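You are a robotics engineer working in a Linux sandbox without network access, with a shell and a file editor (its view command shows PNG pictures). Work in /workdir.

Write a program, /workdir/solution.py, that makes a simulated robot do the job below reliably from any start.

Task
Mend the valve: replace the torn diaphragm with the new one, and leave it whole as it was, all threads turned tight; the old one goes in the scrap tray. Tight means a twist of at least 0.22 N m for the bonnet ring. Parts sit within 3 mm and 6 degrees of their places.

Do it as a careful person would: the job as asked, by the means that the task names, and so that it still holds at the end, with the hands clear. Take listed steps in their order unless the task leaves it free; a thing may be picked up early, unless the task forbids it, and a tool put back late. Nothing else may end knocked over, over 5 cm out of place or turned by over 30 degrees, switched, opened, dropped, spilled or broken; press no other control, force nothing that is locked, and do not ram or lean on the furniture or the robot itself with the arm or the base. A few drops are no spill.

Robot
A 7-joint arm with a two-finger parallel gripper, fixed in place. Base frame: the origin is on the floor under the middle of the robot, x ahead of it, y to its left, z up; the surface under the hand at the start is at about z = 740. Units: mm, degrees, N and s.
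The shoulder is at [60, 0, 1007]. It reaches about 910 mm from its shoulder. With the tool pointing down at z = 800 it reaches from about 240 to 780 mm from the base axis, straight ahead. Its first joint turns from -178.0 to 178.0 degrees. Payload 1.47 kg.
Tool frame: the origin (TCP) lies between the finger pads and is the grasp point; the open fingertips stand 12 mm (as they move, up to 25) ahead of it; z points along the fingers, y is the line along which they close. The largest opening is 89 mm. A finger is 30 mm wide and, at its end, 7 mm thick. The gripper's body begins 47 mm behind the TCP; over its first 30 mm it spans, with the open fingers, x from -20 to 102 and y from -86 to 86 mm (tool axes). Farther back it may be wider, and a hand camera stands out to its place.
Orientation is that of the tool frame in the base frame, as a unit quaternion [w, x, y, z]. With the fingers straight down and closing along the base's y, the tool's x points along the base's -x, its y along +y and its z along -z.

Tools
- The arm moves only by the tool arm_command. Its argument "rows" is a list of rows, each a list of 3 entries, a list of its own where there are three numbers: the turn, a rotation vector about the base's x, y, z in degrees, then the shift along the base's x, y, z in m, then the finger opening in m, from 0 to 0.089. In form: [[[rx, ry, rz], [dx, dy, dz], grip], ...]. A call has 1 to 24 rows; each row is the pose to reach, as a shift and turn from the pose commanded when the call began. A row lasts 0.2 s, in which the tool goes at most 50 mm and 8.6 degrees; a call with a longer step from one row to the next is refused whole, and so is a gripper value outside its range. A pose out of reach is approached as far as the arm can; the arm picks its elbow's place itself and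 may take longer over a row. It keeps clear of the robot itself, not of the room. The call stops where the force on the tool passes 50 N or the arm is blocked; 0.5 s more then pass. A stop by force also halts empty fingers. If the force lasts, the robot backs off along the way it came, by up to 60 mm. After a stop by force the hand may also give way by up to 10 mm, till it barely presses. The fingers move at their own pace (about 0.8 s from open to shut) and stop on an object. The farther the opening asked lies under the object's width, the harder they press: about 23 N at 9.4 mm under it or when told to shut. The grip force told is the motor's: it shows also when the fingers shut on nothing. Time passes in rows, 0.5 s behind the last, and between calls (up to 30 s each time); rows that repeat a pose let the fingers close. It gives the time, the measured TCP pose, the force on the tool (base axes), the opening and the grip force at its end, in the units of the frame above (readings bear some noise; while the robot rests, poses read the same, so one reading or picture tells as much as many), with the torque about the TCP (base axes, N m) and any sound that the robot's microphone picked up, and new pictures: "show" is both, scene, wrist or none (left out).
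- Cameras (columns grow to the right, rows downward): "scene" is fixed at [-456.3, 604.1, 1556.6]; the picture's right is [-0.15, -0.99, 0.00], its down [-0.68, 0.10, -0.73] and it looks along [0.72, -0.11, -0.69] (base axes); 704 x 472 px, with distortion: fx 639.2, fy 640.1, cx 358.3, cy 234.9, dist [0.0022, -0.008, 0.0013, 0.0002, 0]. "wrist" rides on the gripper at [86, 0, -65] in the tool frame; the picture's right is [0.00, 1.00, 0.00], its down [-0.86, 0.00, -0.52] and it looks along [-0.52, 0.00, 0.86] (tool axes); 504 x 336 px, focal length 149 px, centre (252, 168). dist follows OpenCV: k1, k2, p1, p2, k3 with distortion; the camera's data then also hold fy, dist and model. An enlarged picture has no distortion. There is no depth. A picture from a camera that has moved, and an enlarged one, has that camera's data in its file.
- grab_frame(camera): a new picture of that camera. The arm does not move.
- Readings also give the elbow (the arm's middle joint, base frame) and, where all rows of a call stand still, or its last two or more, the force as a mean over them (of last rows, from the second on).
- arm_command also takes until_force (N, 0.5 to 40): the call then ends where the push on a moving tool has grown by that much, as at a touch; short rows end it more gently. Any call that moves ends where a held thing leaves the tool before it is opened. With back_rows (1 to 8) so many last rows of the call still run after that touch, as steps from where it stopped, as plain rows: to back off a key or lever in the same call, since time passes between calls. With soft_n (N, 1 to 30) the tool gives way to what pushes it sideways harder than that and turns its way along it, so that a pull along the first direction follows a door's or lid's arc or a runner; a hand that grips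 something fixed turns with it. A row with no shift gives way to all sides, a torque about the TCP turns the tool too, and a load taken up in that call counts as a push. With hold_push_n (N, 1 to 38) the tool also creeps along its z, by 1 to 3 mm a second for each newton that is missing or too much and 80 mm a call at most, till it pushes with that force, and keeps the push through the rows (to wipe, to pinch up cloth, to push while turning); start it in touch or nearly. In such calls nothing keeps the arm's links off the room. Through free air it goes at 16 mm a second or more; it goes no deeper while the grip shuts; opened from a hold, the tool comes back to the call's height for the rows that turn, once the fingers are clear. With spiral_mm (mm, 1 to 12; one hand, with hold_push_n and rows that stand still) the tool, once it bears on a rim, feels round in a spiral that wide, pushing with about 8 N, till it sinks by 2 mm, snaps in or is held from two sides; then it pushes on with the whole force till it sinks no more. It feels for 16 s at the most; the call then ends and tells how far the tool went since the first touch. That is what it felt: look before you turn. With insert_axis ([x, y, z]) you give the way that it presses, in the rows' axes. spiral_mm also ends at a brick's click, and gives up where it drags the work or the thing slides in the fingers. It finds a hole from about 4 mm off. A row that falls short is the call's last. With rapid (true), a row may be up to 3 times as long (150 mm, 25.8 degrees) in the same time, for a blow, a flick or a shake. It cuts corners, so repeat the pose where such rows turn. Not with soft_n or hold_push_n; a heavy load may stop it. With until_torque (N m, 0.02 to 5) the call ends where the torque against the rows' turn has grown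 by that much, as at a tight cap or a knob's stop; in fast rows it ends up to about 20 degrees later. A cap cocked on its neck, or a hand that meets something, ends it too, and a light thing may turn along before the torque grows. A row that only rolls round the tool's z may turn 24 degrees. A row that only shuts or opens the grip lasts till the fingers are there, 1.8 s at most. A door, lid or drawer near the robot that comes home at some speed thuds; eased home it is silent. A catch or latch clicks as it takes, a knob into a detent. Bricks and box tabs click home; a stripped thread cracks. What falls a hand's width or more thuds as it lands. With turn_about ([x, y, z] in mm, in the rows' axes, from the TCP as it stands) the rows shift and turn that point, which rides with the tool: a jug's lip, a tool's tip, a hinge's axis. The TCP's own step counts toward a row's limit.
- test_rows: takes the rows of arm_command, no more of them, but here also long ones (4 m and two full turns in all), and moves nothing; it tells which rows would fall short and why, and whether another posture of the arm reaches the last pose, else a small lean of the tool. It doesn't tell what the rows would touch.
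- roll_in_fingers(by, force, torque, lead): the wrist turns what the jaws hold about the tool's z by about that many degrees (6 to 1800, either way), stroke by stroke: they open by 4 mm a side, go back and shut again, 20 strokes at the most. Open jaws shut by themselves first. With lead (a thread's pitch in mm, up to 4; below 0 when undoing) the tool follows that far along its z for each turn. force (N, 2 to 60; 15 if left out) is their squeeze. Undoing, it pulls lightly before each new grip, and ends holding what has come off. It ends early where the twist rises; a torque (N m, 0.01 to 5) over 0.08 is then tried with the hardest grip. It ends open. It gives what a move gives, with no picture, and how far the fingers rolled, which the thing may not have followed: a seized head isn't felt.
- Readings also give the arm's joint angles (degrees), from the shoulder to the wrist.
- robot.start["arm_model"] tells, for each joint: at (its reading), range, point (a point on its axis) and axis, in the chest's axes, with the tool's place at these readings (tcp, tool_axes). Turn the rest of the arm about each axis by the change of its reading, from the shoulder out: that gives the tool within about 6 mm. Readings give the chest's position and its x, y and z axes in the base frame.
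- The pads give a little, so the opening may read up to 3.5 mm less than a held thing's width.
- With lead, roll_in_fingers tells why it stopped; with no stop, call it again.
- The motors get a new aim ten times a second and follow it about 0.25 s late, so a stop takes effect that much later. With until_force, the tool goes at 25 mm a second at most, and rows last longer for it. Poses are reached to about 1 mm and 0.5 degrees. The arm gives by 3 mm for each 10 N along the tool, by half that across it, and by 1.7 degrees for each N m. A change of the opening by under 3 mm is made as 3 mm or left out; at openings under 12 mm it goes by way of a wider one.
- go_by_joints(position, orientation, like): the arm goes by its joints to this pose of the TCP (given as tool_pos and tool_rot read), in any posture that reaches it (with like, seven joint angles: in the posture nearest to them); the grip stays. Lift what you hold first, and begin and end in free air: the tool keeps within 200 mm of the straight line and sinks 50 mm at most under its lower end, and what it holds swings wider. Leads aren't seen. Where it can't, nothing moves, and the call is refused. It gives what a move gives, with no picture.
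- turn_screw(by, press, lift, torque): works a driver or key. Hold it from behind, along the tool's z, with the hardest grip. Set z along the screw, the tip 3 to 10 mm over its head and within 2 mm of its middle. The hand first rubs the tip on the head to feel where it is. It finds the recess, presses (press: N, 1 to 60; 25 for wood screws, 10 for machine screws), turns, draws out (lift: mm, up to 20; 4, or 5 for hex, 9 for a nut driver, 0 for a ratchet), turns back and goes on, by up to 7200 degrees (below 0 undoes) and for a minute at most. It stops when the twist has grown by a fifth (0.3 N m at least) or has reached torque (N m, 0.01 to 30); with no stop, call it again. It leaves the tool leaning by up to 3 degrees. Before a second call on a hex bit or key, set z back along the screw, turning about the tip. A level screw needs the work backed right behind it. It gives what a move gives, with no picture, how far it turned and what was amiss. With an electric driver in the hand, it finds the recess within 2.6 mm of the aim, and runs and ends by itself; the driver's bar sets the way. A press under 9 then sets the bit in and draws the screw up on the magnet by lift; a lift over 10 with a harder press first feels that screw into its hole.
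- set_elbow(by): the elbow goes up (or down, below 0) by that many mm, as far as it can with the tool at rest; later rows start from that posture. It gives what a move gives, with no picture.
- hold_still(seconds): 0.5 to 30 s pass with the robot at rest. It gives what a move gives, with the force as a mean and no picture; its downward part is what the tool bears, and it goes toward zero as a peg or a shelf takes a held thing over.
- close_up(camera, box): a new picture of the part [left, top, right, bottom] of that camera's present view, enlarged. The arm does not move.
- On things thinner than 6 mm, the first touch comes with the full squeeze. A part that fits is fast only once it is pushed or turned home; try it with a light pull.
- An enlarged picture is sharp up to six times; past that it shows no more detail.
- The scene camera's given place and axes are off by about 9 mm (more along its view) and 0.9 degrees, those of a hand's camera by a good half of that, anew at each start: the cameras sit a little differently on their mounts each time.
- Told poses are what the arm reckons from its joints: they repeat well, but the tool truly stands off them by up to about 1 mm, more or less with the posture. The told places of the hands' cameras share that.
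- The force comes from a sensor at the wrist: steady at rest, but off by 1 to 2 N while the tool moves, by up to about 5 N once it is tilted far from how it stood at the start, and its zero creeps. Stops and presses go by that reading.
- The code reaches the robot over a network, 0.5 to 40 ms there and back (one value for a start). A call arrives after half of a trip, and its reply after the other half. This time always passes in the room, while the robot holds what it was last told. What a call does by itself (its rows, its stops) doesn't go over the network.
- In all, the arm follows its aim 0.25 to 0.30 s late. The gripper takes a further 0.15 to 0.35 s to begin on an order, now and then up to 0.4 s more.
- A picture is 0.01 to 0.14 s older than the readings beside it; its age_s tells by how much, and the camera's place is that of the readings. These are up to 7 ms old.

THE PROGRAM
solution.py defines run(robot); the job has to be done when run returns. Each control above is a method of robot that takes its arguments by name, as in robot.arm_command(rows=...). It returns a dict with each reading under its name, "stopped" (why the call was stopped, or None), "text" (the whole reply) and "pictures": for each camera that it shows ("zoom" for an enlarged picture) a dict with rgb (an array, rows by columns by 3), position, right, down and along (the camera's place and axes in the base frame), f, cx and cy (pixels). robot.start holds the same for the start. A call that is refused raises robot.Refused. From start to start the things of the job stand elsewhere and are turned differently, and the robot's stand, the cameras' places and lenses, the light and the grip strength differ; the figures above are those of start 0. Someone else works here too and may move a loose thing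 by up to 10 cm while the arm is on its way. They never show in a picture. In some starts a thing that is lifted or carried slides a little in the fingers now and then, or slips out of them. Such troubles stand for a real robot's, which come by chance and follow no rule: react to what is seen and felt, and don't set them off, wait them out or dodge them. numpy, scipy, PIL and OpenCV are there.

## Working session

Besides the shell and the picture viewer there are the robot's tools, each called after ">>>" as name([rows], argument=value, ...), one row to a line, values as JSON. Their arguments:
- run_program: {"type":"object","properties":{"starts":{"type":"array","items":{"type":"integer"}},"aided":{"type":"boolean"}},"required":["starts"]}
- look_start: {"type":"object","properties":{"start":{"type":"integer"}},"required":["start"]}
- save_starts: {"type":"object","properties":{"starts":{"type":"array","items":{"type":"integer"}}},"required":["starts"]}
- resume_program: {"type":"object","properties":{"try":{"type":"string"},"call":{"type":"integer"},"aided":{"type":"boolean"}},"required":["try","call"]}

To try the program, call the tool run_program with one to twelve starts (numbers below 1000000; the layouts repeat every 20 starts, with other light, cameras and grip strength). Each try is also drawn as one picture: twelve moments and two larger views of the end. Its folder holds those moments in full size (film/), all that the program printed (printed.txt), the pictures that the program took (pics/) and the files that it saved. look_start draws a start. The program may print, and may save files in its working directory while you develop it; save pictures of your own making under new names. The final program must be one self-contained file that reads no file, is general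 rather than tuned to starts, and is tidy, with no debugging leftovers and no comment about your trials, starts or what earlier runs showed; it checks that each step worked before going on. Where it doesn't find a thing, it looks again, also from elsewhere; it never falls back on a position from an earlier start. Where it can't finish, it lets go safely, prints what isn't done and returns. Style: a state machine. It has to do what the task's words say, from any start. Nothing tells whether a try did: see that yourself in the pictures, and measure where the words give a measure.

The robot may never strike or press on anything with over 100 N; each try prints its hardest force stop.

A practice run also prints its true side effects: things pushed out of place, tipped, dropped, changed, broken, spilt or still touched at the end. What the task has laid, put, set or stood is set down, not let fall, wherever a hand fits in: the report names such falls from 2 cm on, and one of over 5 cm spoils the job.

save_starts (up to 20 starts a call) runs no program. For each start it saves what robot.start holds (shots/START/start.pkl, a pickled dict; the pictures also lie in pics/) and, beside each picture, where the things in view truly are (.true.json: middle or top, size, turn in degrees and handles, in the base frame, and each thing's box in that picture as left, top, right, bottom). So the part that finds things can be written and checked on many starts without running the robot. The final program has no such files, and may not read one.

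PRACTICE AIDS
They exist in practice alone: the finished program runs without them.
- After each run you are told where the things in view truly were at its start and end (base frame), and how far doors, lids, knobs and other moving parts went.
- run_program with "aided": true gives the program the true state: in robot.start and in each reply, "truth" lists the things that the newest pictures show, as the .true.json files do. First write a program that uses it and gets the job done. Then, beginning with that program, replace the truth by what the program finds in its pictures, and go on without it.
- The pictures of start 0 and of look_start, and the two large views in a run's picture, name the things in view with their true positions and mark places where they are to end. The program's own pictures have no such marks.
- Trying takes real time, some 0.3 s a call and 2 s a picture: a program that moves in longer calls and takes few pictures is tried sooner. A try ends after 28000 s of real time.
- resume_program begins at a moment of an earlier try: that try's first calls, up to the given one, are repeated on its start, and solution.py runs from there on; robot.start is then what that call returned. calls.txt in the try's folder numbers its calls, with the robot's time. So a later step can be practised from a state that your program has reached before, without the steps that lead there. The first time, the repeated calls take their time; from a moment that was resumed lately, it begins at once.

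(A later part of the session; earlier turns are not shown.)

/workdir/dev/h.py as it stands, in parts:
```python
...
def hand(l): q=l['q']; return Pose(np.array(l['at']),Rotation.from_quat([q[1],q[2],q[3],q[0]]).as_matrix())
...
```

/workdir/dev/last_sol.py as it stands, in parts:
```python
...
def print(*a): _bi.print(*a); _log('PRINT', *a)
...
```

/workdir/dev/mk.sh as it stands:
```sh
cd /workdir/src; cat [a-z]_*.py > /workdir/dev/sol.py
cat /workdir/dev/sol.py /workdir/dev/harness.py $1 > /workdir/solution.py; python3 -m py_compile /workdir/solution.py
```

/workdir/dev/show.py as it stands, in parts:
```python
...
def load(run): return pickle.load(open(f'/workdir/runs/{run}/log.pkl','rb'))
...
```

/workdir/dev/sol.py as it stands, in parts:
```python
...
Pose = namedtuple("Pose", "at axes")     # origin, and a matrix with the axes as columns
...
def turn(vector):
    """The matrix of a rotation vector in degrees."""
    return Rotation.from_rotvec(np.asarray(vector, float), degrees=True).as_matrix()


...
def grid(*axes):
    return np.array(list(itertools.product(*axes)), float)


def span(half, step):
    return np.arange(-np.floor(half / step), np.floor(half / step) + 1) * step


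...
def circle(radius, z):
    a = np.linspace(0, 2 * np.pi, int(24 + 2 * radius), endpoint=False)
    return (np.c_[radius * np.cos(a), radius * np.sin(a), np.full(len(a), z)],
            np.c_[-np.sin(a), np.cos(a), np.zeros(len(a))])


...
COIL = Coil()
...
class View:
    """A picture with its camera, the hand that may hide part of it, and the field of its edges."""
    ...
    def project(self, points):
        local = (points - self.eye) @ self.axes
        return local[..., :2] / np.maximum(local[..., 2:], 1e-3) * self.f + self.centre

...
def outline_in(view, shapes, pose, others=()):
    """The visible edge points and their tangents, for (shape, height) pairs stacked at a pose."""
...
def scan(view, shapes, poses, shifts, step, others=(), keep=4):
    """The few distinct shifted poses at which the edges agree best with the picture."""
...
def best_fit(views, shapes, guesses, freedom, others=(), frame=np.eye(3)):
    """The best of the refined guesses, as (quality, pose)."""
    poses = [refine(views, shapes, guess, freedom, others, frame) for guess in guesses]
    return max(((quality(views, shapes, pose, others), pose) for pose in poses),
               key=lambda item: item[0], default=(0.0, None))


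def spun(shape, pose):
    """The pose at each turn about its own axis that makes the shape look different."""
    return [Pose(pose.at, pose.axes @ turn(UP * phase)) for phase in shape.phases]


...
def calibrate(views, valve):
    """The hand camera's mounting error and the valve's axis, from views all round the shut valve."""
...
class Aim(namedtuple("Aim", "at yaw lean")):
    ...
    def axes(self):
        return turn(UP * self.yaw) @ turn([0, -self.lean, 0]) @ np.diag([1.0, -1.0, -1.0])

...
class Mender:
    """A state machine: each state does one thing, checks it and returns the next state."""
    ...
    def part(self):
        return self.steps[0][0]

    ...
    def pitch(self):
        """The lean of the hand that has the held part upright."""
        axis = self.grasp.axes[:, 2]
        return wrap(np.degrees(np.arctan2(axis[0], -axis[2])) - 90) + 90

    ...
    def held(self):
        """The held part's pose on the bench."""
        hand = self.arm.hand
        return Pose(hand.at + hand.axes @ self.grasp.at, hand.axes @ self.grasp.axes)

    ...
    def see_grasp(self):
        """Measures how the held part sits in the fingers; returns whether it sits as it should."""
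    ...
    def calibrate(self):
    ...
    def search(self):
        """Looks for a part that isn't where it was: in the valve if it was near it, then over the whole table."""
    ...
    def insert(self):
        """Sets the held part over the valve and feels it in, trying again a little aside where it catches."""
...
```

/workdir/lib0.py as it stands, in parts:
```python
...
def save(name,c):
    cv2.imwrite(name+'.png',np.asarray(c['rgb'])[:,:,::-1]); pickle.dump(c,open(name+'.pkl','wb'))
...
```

```bash
cd /workdir; ls -la src; cat > dev/u.py <<'E'
import sys,json,pickle,glob,os,time
sys.path.insert(0,'/workdir/dev')
from sol import *
from PIL import Image
np.set_printoptions(suppress=True,precision=2)
class R:
    Refused=RuntimeError
    def __init__(s,start): s.start=pickle.load(open(f'/workdir/shots/{start}/start.pkl','rb'))
def pic(run,n):
    c=json.load(open(f'/workdir/runs/{run}/pics/{n:03d}_zoom.json')); c['rgb']=np.array(Image.open(f'/workdir/runs/{run}/pics/{n:03d}_zoom.png').convert('RGB')); return c
def view(arm,run,n,width,fix=np.zeros(6)):
    c=pic(run,n); v=View(c); ax=v.told.axes@arm.mount.axes.T; h=Pose(v.told.at-ax@arm.mount.at,ax)
    return View(c,h,width,fix)
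def draw(v,shapes,pose,others=(),sc=1.5,im=None,col=(255,0,0)):
    if im is None: im=cv2.resize(v.rgb,None,fx=sc,fy=sc,interpolation=cv2.INTER_CUBIC)
    for u in v.project(outline_in(v,shapes,pose,others)[0]): cv2.circle(im,tuple(np.round((u+.5)*sc-.5).astype(int).tolist()),1,col,-1)
    return im
def sheet(ims,cols,name='/tmp/a.png'):
    while len(ims)%cols: ims.append(np.zeros_like(ims[0]))
    Image.fromarray(np.vstack([np.hstack(ims[i:i+cols]) for i in range(0,len(ims),cols)])).save(name)
E
cat > /tmp/t.py <<'E'
import sys; sys.path.insert(0,'/workdir/dev')
from u import *
m=Mender(R(100)); run='029_start100'
vs=[view(m.arm,run,n,89) for n in (8,10,13,15,18,22)]
fix,valve,q=calibrate(vs,np.array([219,502,812.])); print(fix,valve,q)
m.valve=valve; m.steps=m.steps[2:]; m.arm.mount_error=fix
ims=[]
m.grasp=Pose(np.array([0,0,42.]),np.diag([1,-1,-1.]))
for n in (108,116,124):
    v=view(m.arm,run,n,17,fix); m.arm.hand=v.hand; m.arm.look=lambda *a:v
    print(n,'hand',v.hand.at, 'lean',np.degrees(np.arctan2(v.hand.axes[2,0],-v.hand.axes[2,2])))
    g=m.grasp
    m.grasp=Pose(np.array([0,0,42.]),np.diag([1,-1,-1.]))
    b=m.held()
    for p in (0,-10,10,-20,20,30,-30):
        mid=b.at+b.axes[:,2]*13; sw=turn(p*v.hand.axes[:,1])
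        poses=spun(COIL,Pose(mid+sw@(b.at-mid),sw@b.axes))
        shifts = grid(span(9, 0.75), span(0.8, 0.75), span(9, 1.0)) @ v.hand.axes.T
        q,po=best_fit([v],m.part.shapes,scan(v,m.part.shapes,poses,shifts,.75,keep=6),[5,1,5,1,8,30],(),v.hand.axes)
        ax=v.hand.axes.T@po.axes[:,2]
        print('  from',p,'q %.2f'%q,(po.at-v.hand.at)@v.hand.axes,'pitch %.1f'%np.degrees(np.arctan2(ax[0],-ax[2])))
    m.grasp=g
    print(m.see_grasp(),m.grasp.at,m.pitch())
    ims.append(draw(v,m.part.shapes,m.held(),sc=2)[100:600,250:750])
sheet(ims,3)
E
python3 /tmp/t.py
```

```text
total 72
drwxr-xr-x 2 agent agent  4096 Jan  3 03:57 .
drwxr-xr-x 9 agent agent  4096 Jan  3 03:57 ..
-rw-r--r-- 1 agent agent 16379 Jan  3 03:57 a_vision.py
-rw-r--r-- 1 agent agent  2064 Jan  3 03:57 b_colour.py
-rw-r--r-- 1 agent agent  7198 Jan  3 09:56 c_arm.py
-rw-r--r-- 1 agent agent 35340 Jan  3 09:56 d_job.py
[5.36 0.56 2.25 0.42 0.51 0.04] [218.68 501.36 812.  ] [0.6391307769893022, 0.7097702804504804, 0.7020532667895996, 0.6520636468080047, 0.6423087545290198, 0.6008023119961681]
108 hand [ 88.81 497.5  830.47] lean 0.6188165462062296
  from 0 q 0.47 [ 0.38 -0.87 42.38] pitch 0.1
  from -10 q 0.42 [ 2.4  -0.19 34.71] pitch 9.9
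  from 10 q 0.38 [-3.38 -0.69 49.9 ] pitch -9.5
  from -20 q 0.44 [ 0.73 -0.18 36.88] pitch 20.3
  from 20 q 0.32 [-2.99 -0.76 48.9 ] pitch -19.4
  from 30 q 0.32 [-0.53 -0.74 45.69] pitch -29.1
  from -30 q 0.43 [-3.68 -0.09 33.19] pitch 30.0
True [-1.68 -0.4  44.01] 0.8240127313330419
116 hand [ 57.98 605.66 823.73] lean 20.871742768395357
  from 0 q 0.48 [-1.06 -0.76 44.55] pitch -0.2
  from -10 q 0.47 [-4.58 -0.1  42.06] pitch 9.7
  from 10 q 0.40 [-3.77 -0.94 50.58] pitch -10.7
  from -20 q 0.50 [-1.02  0.   36.27] pitch 20.7
  from 20 q 0.35 [-2.49 -0.77 50.16] pitch -19.6
  from 30 q 0.36 [ 0.01 -0.73 45.  ] pitch -29.4
  from -30 q 0.51 [ 1.38  0.03 32.1 ] pitch 29.6
False [ 1.79  0.41 34.37] 21.577319535268657
124 hand [ 26.93 673.09 806.51] lean 40.63230313868751
  from 0 q 0.49 [ 5.72 -0.11 36.33] pitch 0.1
  from -10 q 0.45 [ 5.85  0.06 34.89] pitch 10.1
  from 10 q 0.47 [-3.18 -0.72 51.17] pitch -8.7
  from -20 q 0.45 [ 3.82  0.04 33.23] pitch 19.6
  from 20 q 0.43 [ 3.78 -0.59 42.78] pitch -18.9
  from 30 q 0.37 [ 0.04 -0.78 47.93] pitch -30.0
  from -30 q 0.45 [-3.57  0.89 33.94] pitch 31.4
False [ 1.05  0.37 24.7 ] 41.30193137765963
```

View /tmp/a.png

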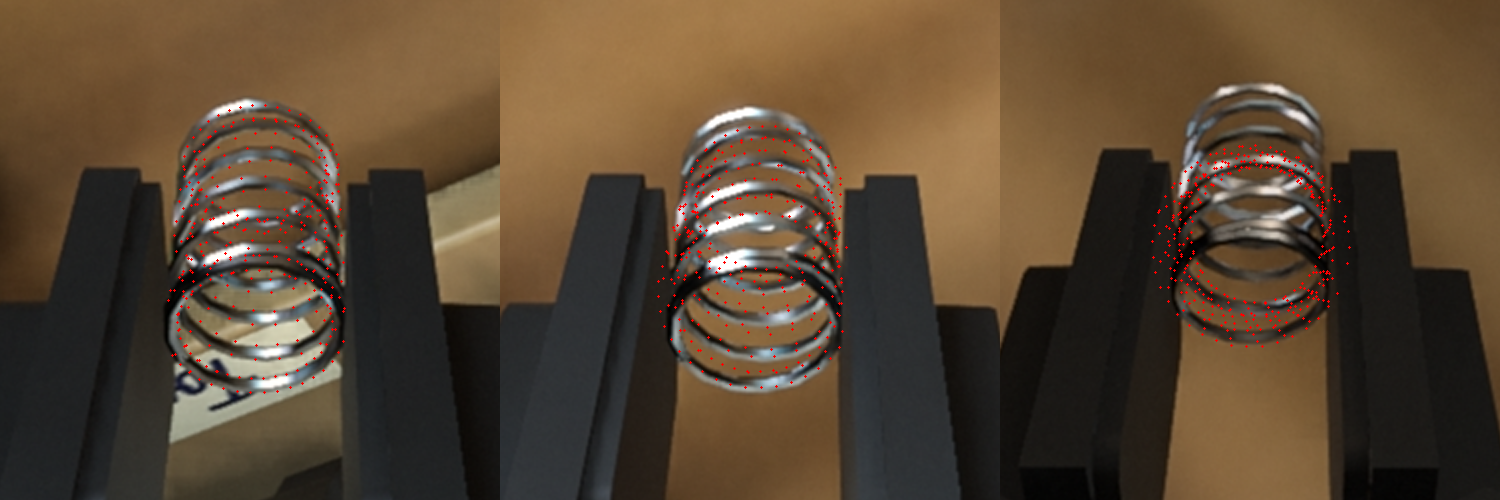

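```bash
cd /workdir; ls runs | sed 's/_.*//' | uniq -c | tr '\n' ' '; echo; grep -H "see_grasp" runs/0*/trace.txt | grep -v "tilt [012] " | cut -c1-200 | head -40; echo; grep -H "see_grasp False" runs/0*/trace.txt | cut -c1-200 | head -40
```

```text
      1 002       1 003       1 004       1 005       1 006       1 007       1 008       8 009       1 010       1 011       1 012      12 013       4 014       1 015       1 016       1 017      12 018       1 019       1 020       1 021       1 022       1 023       1 024      12 025       3 026       1 027       3 028      12 029 

runs/014_start12/trace.txt:   see_grasp False grasp [-7.45  0.06 40.46] pitch 21.0 foot [  6.8 651.6 756.7] q 0.50 TRUE [1.0, 650.0, 768.0] tilt 1 yaw -45.0 cpu 1.7
runs/014_start3/trace.txt:   see_grasp False grasp [ 0.73 -0.08 22.01] pitch -0.1 foot [219.2 501.9 860.4] q 0.64 TRUE [218.0, 502.0, 871.0] tilt 0 yaw 138.0 cpu 0.5
runs/014_start3/trace.txt:   see_grasp False grasp [ 0.7  -0.06 22.45] pitch -0.1 foot [235.9 349.9 755.2] q 0.74 TRUE [235.0, 350.0, 766.0] tilt 0 yaw 138.0 cpu 0.5
runs/018_start1/trace.txt:   see_grasp False grasp [-0.45  0.24 28.64] pitch -0.5 foot [152.3 435.3 753.1] q 0.73 TRUE [153.0, 435.0, 764.0] tilt 1 yaw 137.0 cpu 0.5
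runs/018_start10/trace.txt:   see_grasp False grasp [ 2.2  -0.01 36.09] pitch -9.6 foot [460.7 300.8 825.9] q 0.62 TRUE [461.0, 301.0, 835.0] tilt 0 yaw -168.0 cpu 0.4
runs/018_start10/trace.txt:   see_grasp False grasp [ 2.18 -0.05 35.97] pitch -9.6 foot [337.4 118.3 756.1] q 0.66 TRUE [337.0, 118.0, 765.0] tilt 0 yaw -168.0 cpu 0.3
runs/018_start15/trace.txt:   see_grasp False grasp [ 1.75  0.28 36.  ] pitch -9.7 foot [148.1 573.9 825. ] q 0.66 TRUE [148.0, 573.0, 834.0] tilt 0 yaw -102.0 cpu 0.3
runs/018_start15/trace.txt:   see_grasp False grasp [ 1.59 -0.09 36.23] pitch -9.7 foot [-77.5 665.  755.9] q 0.72 TRUE [-78.0, 664.0, 765.0] tilt 0 yaw -102.0 cpu 0.3
runs/018_start18/trace.txt:   see_grasp False grasp [ 3.76 -0.14 36.17] pitch -19.9 foot [461.  249.3 825.9] q 0.63 TRUE [461.0, 250.0, 835.0] tilt 0 yaw -100.0 cpu 0.3
runs/018_start18/trace.txt:   see_grasp False grasp [ 3.77  0.4  36.4 ] pitch -19.9 foot [459.8 520.3 755.5] q 0.71 TRUE [460.0, 520.0, 765.0] tilt 0 yaw -100.0 cpu 0.3
runs/018_start3/trace.txt:   see_grasp False grasp [-1.27 -0.09 28.81] pitch -0.2 foot [239.6 349.9 752.1] q 0.75 TRUE [239.0, 350.0, 763.0] tilt 1 yaw 137.0 cpu 0.5
runs/025_start8/trace.txt:   see_grasp False grasp [ 0.43  0.01 28.25] pitch -0.2 foot [415.  199.1 785.1] q 0.64 TRUE [415.0, 199.0, 796.0] tilt 1 yaw 91.0 cpu 0.5
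runs/026_start0/trace.txt:   see_grasp False grasp [ 0.26  0.14 28.73] pitch 0.3 foot [151.7 434.7 784.3] q 0.75 TRUE [152.0, 434.0, 795.0] tilt 1 yaw 178.0 cpu 0.5
```

```bash
cd /workdir; ls runs/025_start0 runs/013_start19 runs/019* | head -60; python3 - <<'E'
import pickle
v=pickle.load(open('/workdir/runs/025_start0/views.pkl','rb')) if __import__('os').path.exists('/workdir/runs/025_start0/views.pkl') else None
if v: print(v[15]); print([(x['n'],x['tag']) for x in v])
E
```

```text
runs/013_start19:
calls.txt
film
film.png
log.pkl
pics
printed.txt
solution.py
trace.txt

runs/019_start11:
calls.txt
film
film.png
pics
printed.txt
solution.pyls: cannot access 'runs/025_start0': No such file or directory
```

```bash
cd /workdir; ls -d runs/02[5-8]* runs/018* runs/014*; ls runs/025*0/ ; python3 - <<'E'
import pickle,glob
f=sorted(glob.glob('/workdir/runs/025*/views.pkl'))[0]
v=pickle.load(open(f,'rb'))
print(f,v[18]); print([(x['n'],x['tag']) for x in v])
E
grep -h "see_grasp" runs/0{14,18,25,26,28}*/trace.txt | awk '{ if (1) print }' | python3 -c "
import sys,re
for l in sys.stdin:
    m=re.search(r'grasp \[(.*?)\] pitch (\S+)',l); g=[float(x) for x in m[1].split()]
    if abs(g[0])>2: print(l.strip()[:150])
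"
```

```text
runs/014_start0
runs/014_start12
runs/014_start2
runs/014_start3
runs/018_start1
runs/018_start10
runs/018_start11
runs/018_start15
runs/018_start18
runs/018_start19
runs/018_start3
runs/018_start4
runs/018_start5
runs/018_start6
runs/018_start7
runs/018_start9
runs/025_start10
runs/025_start13
runs/025_start14
runs/025_start15
runs/025_start16
runs/025_start17
runs/025_start18
runs/025_start2
runs/025_start3
runs/025_start4
runs/025_start7
runs/025_start8
runs/026_start0
runs/026_start13
runs/026_start2
runs/027_start0
runs/028_start0
runs/028_start13
runs/028_start2
calls.txt
film
film.png
pics
printed.txt
solution.py
trace.txt
views.pkl
/workdir/runs/025_start10/views.pkl {'n': 77, 'tag': 'locate spring', 'cam': {'position': array([384.6, 342.1, 944.3]), 'right': array([0.4999, 0.8661, 0.002 ]), 'down': array([ 0.7427, -0.4298,  0.5135]), 'along': array([ 0.4455, -0.2553, -0.8581]), 'f': 624.2, 'cx': 289.8, 'cy': 117.6, 'age_s': 0.068}, 'truth': {'new diaphragm': {'name': 'new diaphragm', 'centre': [536.0, 510.0, 749.0], 'size': [36.0, 36.0, 18.0], 'yaw': -169.0, 'tilt': 0, 'foot_top_z': [740.0, 758.0]}, 'support ring': {'name': 'support ring', 'centre': [460.0, 300.0, 814.0], 'size': [36.0, 34.0, 15.0], 'yaw': -90.0, 'tilt': 0, 'foot_top_z': [807.0, 822.0]}, 'valve spring': {'name': 'valve spring', 'centre': [460.0, 300.0, 820.0], 'size': [18.0, 18.0, 26.0], 'yaw': -90.0, 'tilt': 0, 'foot_top_z': [807.0, 833.0]}, 'valve bonnet': {'name': 'valve bonnet', 'centre': [365.0, 211.0, 760.0], 'size': [49.0, 49.0, 40.0], 'yaw': -90.0, 'tilt': 0, 'foot_top_z': [740.0, 780.0]}, 'bonnet ring': {'name': 'bonnet ring', 'centre': [365.0, 300.0, 751.0], 'size': [58.0, 58.0, 21.0], 'yaw': 90.0, 'tilt': 0, 'foot_top_z': [740.0, 761.0]}, 'torn diaphragm': {'name': 'torn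 diaphragm', 'centre': [460.0, 300.0, 813.0], 'size': [36.0, 36.0, 18.0], 'yaw': -90.0, 'tilt': 0, 'foot_top_z': [804.0, 822.0]}, 'valve leaflet': {'name': 'valve leaflet', 'centre': [679.0, 520.0, 873.0], 'size': [420.0, 193.0, 265.0], 'yaw': -90.0, 'tilt': 0, 'foot_top_z': [740.0, 1005.0]}, 'scrap tray': {'name': 'scrap tray', 'centre': [430.0, 20.0, 750.0], 'size': [130.0, 100.0, 20.0], 'yaw': -90.0, 'tilt': 0, 'foot_top_z': [740.0, 760.0]}, 'pickling jar leaflet': {'name': 'pickling jar leaflet', 'centre': [681.0, 80.0, 873.0], 'size': [420.0, 193.0, 265.0], 'yaw': 90.0, 'tilt': 0, 'foot_top_z': [740.0, 1005.0]}, 'pickling jar': {'name': 'pickling jar', 'centre': [900.0, 300.0, 797.0], 'size': [80.0, 80.0, 115.0], 'yaw': 90.0, 'tilt': 0, 'foot_top_z': [740.0, 855.0]}}, 'at': [459.7, 299.3, 877.9], 'q': [-0.003, 0.258, 0.966, 0.001], 'grip': 36.3, 'fix': array([ 9.83535469, -2.50544877,  2.41048828, -0.23137273,  0.14441153,
       -0.08628415]), 'valve': array([460.24093345, 299.93471391, 812.        ])}
[(3, 'find_valve bonnet ring'), (8, 'calibrate bonnet ring'), (10, 'calibrate bonnet ring'), (12, 'calibrate bonnet ring'), (14, 'calibrate bonnet ring'), (16, 'calibrate bonnet ring'), (19, 'calibrate bonnet ring'), (21, 'survey bonnet ring'), (23, 'survey bonnet ring'), (24, 'survey bonnet ring'), (25, 'survey bonnet ring'), (26, 'survey bonnet ring'), (29, 'locate bonnet ring'), (47, 'park bonnet ring'), (53, 'check_resting bonnet ring'), (59, 'locate bonnet'), (68, 'park bonnet'), (74, 'check_resting bonnet'), (77, 'locate spring'), (87, 'park spring'), (93, 'check_resting spring'), (96, 'locate support ring'), (106, 'park support ring'), (112, 'check_resting support ring'), (115, 'locate torn diaphragm'), (126, 'discard torn diaphragm'), (128, 'discard torn diaphragm'),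 (134, 'check_resting torn diaphragm'), (135, 'check_resting torn diaphragm'), (139, 'locate new diaphragm'), (141, 'locate new diaphragm'), (155, 'insert new diaphragm'), (169, 'check_seated new diaphragm'), (171, 'locate support ring'), (173, 'locate support ring'), (182, 'insert support ring'), (196, 'check_seated support ring'), (198, 'locate spring'), (200, 'locate spring'), (209, 'insert spring'), (220, 'insert spring'), (234, 'check_seated spring'), (236, 'locate bonnet'), (238, 'locate bonnet'), (249, 'insert bonnet'), (257, 'check_seated bonnet'), (259, 'locate bonnet ring'), (261, 'locate bonnet ring'), (270, 'insert bonnet ring'), (291, 'locate bonnet ring'), (328, 'check_seated bonnet ring'), (331, 'locate torn diaphragm'), (332, 'locate torn diaphragm')]
see_grasp False grasp [-7.45  0.06 40.46] pitch 21.0 foot [  6.8 651.6 756.7] q 0.50 TRUE [1.0, 650.0, 768.0] tilt 1 yaw -45.0 cpu 1.7
see_grasp False grasp [ 2.2  -0.01 36.09] pitch -9.6 foot [460.7 300.8 825.9] q 0.62 TRUE [461.0, 301.0, 835.0] tilt 0 yaw -168.0 cpu 0.4
see_grasp False grasp [ 2.18 -0.05 35.97] pitch -9.6 foot [337.4 118.3 756.1] q 0.66 TRUE [337.0, 118.0, 765.0] tilt 0 yaw -168.0 cpu 0.3
see_grasp False grasp [ 3.76 -0.14 36.17] pitch -19.9 foot [461.  249.3 825.9] q 0.63 TRUE [461.0, 250.0, 835.0] tilt 0 yaw -100.0 cpu 0.3
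see_grasp False grasp [ 3.77  0.4  36.4 ] pitch -19.9 foot [459.8 520.3 755.5] q 0.71 TRUE [460.0, 520.0, 765.0] tilt 0 yaw -100.0 cpu 0.3
see_grasp True grasp [-3.25  0.02 43.84] pitch 1.8 foot [460.3 492.8 785.4] q 0.54 TRUE [459.0, 493.0, 799.0] tilt 2 yaw -90.0 cpu 1.6
```

```bash
cd /workdir; cat > dev/cs.py <<'E'
import sys,glob
from PIL import Image,ImageDraw
run,a,b=sys.argv[1],int(sys.argv[2]),int(sys.argv[3]); cols=int(sys.argv[4]) if len(sys.argv)>4 else 5
fs=sorted(glob.glob(f'/workdir/runs/{run}/pics/*_zoom.png'))[a:b]
w,h=1500//cols,1000//cols
S=Image.new('RGB',(w*cols,h*((len(fs)+cols-1)//cols)))
for i,f in enumerate(fs):
    im=Image.open(f).resize((w,h)); ImageDraw.Draw(im).text((3,3),f"{a+i}:{f[-12:-9]}",fill=(255,255,0)); S.paste(im,((i%cols)*w,(i//cols)*h))
S.save(sys.argv[5] if len(sys.argv)>5 else '/tmp/a.png')
E
python3 dev/cs.py 029_start102 12 54 6 /tmp/a.png; python3 dev/cs.py 029_start103 34 62 6 /tmp/b.png
```

```text
(no output)
```

View /tmp/a.png

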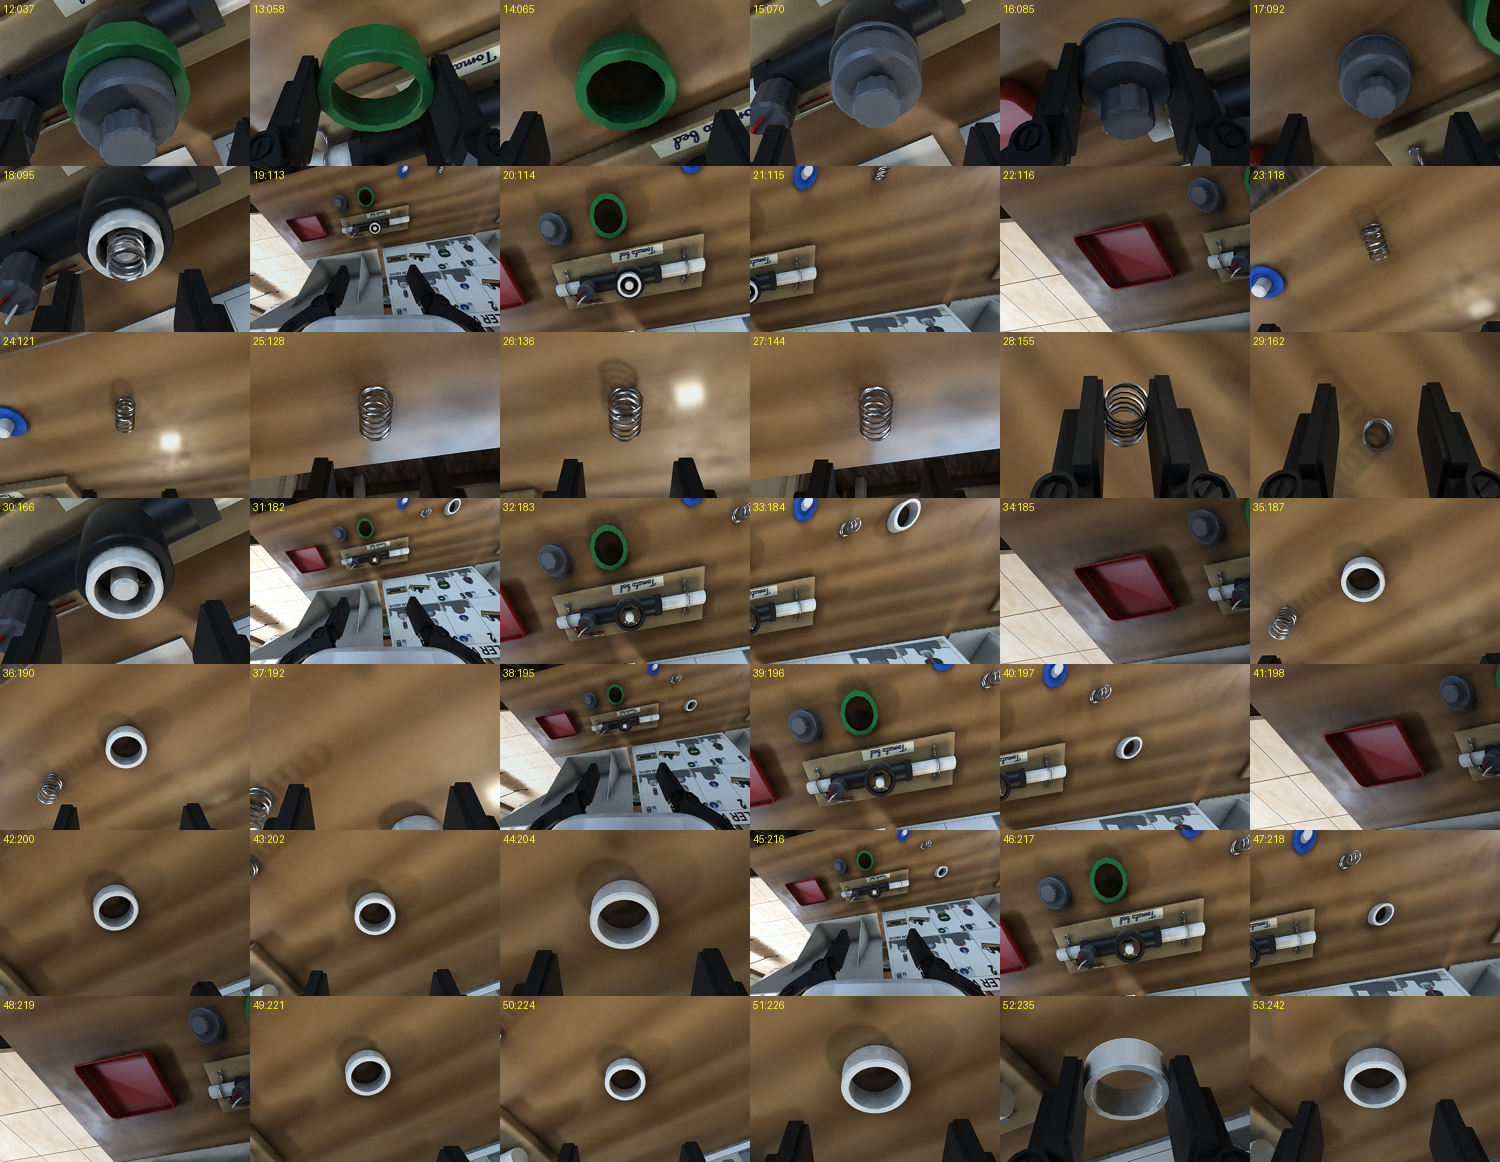

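View /tmp/b.png

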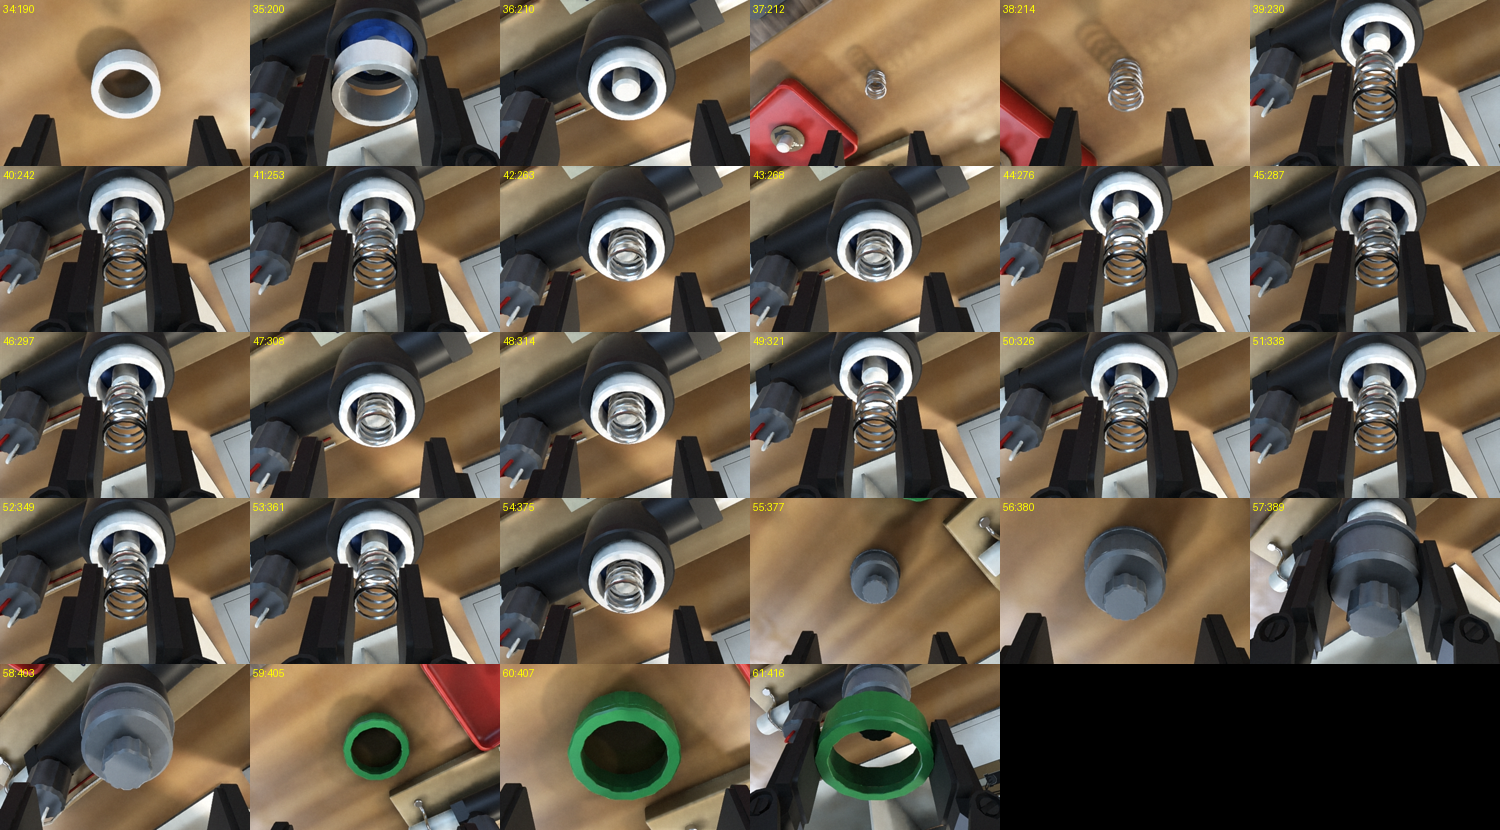

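```bash
cd /workdir; cat > dev/ds.py <<'E'
from u import *
def load_all(pat='0*',part='spring'):
    out=[]
    for f in sorted(glob.glob(f'/workdir/runs/{pat}/views.pkl')):
        d=os.path.dirname(f); V=pickle.load(open(f,'rb')); P=sorted(glob.glob(d+'/pics/*_zoom.png'))
        if len(P)!=len(V): print('skip',d,len(P),len(V)); continue
        for v,p in zip(V,P):
            if part in v['tag'] and 'fix' in v: out.append(dict(v,png=p,run=os.path.basename(d)))
    return out
def mkv(l):
    q=l['q']; h=Pose(np.array(l['at']),Rotation.from_quat([q[1],q[2],q[3],q[0]]).as_matrix())
    return View(dict(l['cam'],rgb=np.array(Image.open(l['png']).convert('RGB'))),h,l['grip'],l['fix'])
E
cat > /tmp/t.py <<'E'
import sys; sys.path.insert(0,'/workdir/dev')
from ds import *
import collections
D=load_all(); print(collections.Counter(l['tag'] for l in D), collections.Counter(l['run'][:3] for l in D))
ims=[]
for l in [l for l in D if l['tag'].startswith('park')][:18:3]:
    v=mkv(l); c=v.project(np.array(l['truth']['valve spring']['centre'])).astype(int); s=np.s_[max(c[1]-85,0):max(c[1]-85,0)+170,c[0]-62:c[0]+62]
    a=cv2.resize(v.rgb[s],None,fx=3,fy=3,interpolation=cv2.INTER_CUBIC); b=cv2.resize(np.linalg.norm(v.field,axis=2)[s],None,fx=3,fy=3,interpolation=cv2.INTER_CUBIC)
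    ims+=[a,np.dstack([np.clip(b*255,0,255).astype(np.uint8)]*3)]
sheet(ims,4)
E
python3 /tmp/t.py
```

```text
Counter({'locate spring': 102, 'insert spring': 63, 'park spring': 34, 'check_seated spring': 34, 'check_resting spring': 18, 'check_standing spring': 16}) Counter({'025': 93, '018': 92, '014': 34, '026': 25, '028': 23})
```

View /tmp/a.png

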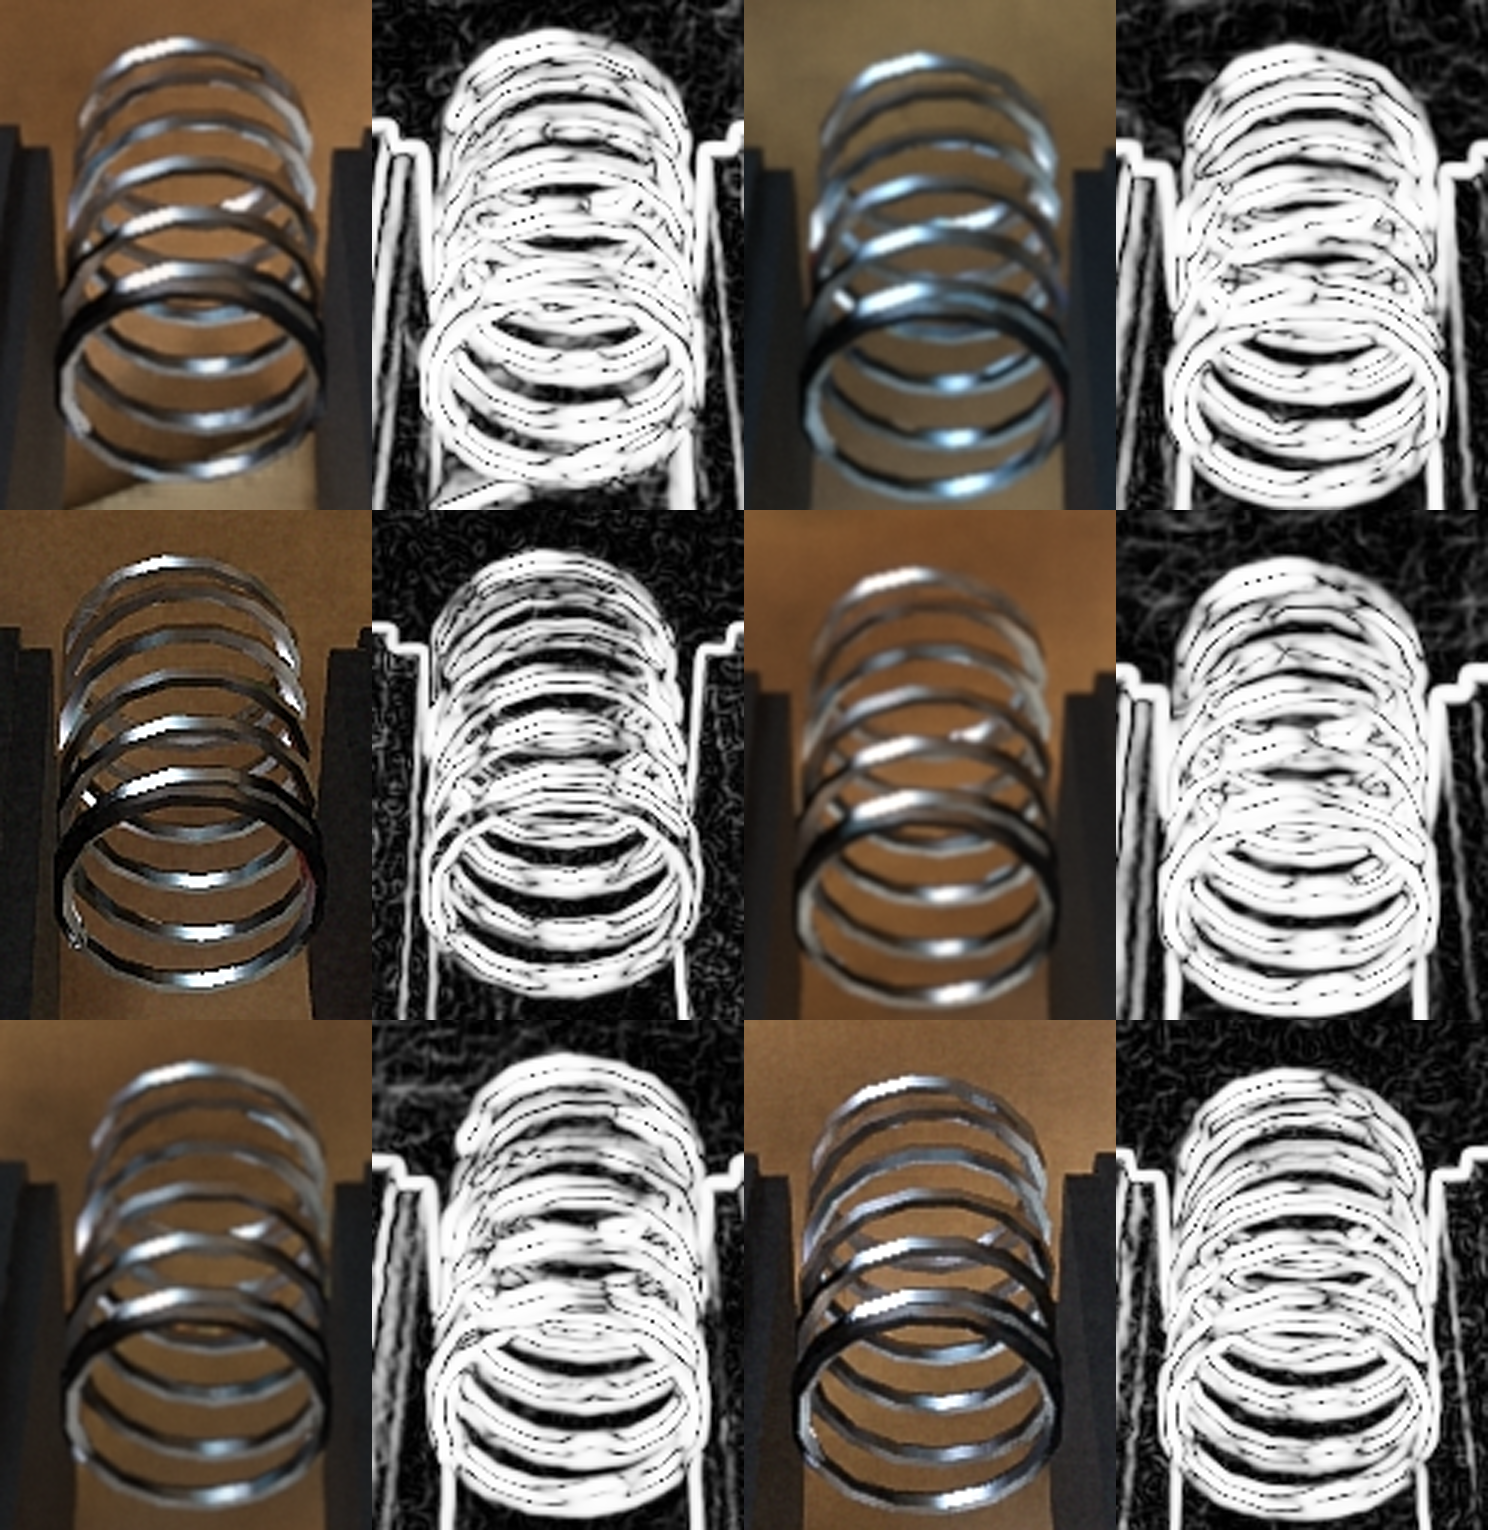

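```bash
cd /workdir; cat > /tmp/t.py <<'E'
import sys; sys.path.insert(0,'/workdir/dev')
from ds import *
N={'bonnet':'valve bonnet','spring':'valve spring'}
H={'bonnet':20,'spring':13,'bonnet ring':10.6,'support ring':7.6,'torn diaphragm':9,'new diaphragm':9}
import collections
T=collections.defaultdict(list)
for l in load_all(part=''):
    w=l['tag'].split(' ',1)
    if w[0] in('park','insert') and l['run'][:3]!='028':
        t=l['truth'].get(N.get(w[1],w[1]))
        if not t: continue
        q=l['q']; ax=Rotation.from_quat([q[1],q[2],q[3],q[0]]).as_matrix()
        T[w[1]].append((l['run'],l['n'],(np.array(t['centre'])-l['at'])@ax,t['tilt'],abs(ax[2,0])))
for k,v in T.items():
    g=np.array([x[2] for x in v]); med=np.median(g,0); print(k,len(v),med,g.std(0))
    for x in v:
        if (np.abs(x[2]-med)>1.8).any() and x[4]<.05 or x[3]>2: print('   ',x[0],x[1],x[2]-med,x[3])
E
python3 /tmp/t.py
```

```text
bonnet ring 73 [ 0.11 -0.01 15.3 ] [0.64 0.37 1.18]
    014_start3 363 [ 1.76  0.42 -3.9 ] 0
    014_start3 367 [ 1.41  0.29 -3.61] 0
    018_start1 46 [-1.18 -0.15  2.4 ] 1
    018_start3 43 [-0.92  0.12  2.61] 1
    025_start14 40 [0.43 0.32 1.8 ] 1
    025_start8 41 [ 0.11 -0.1   2.1 ] 1
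    026_start0 50 [-0.16 -0.62  2.7 ] 1
bonnet 68 [ 0.13 -0.04  9.7 ] [0.56 0.44 0.66]
    025_start4 64 [ 0.13 -0.42 -1.9 ] 0
    025_start7 251 [-0.61 -0.38 -2.  ] 0
spring 89 [-0.36 -0.   29.29] [0.78 0.39 0.69]
    014_start0 93 [-2.24 -0.21  1.42] 0
support ring 75 [-0.41 -0.05 23.7 ] [0.59 0.37 0.64]
    026_start2 104 [-0.17 -0.9   1.9 ] 1
new diaphragm 37 [ 0.2  -0.03 25.6 ] [0.44 0.45 0.75]
```

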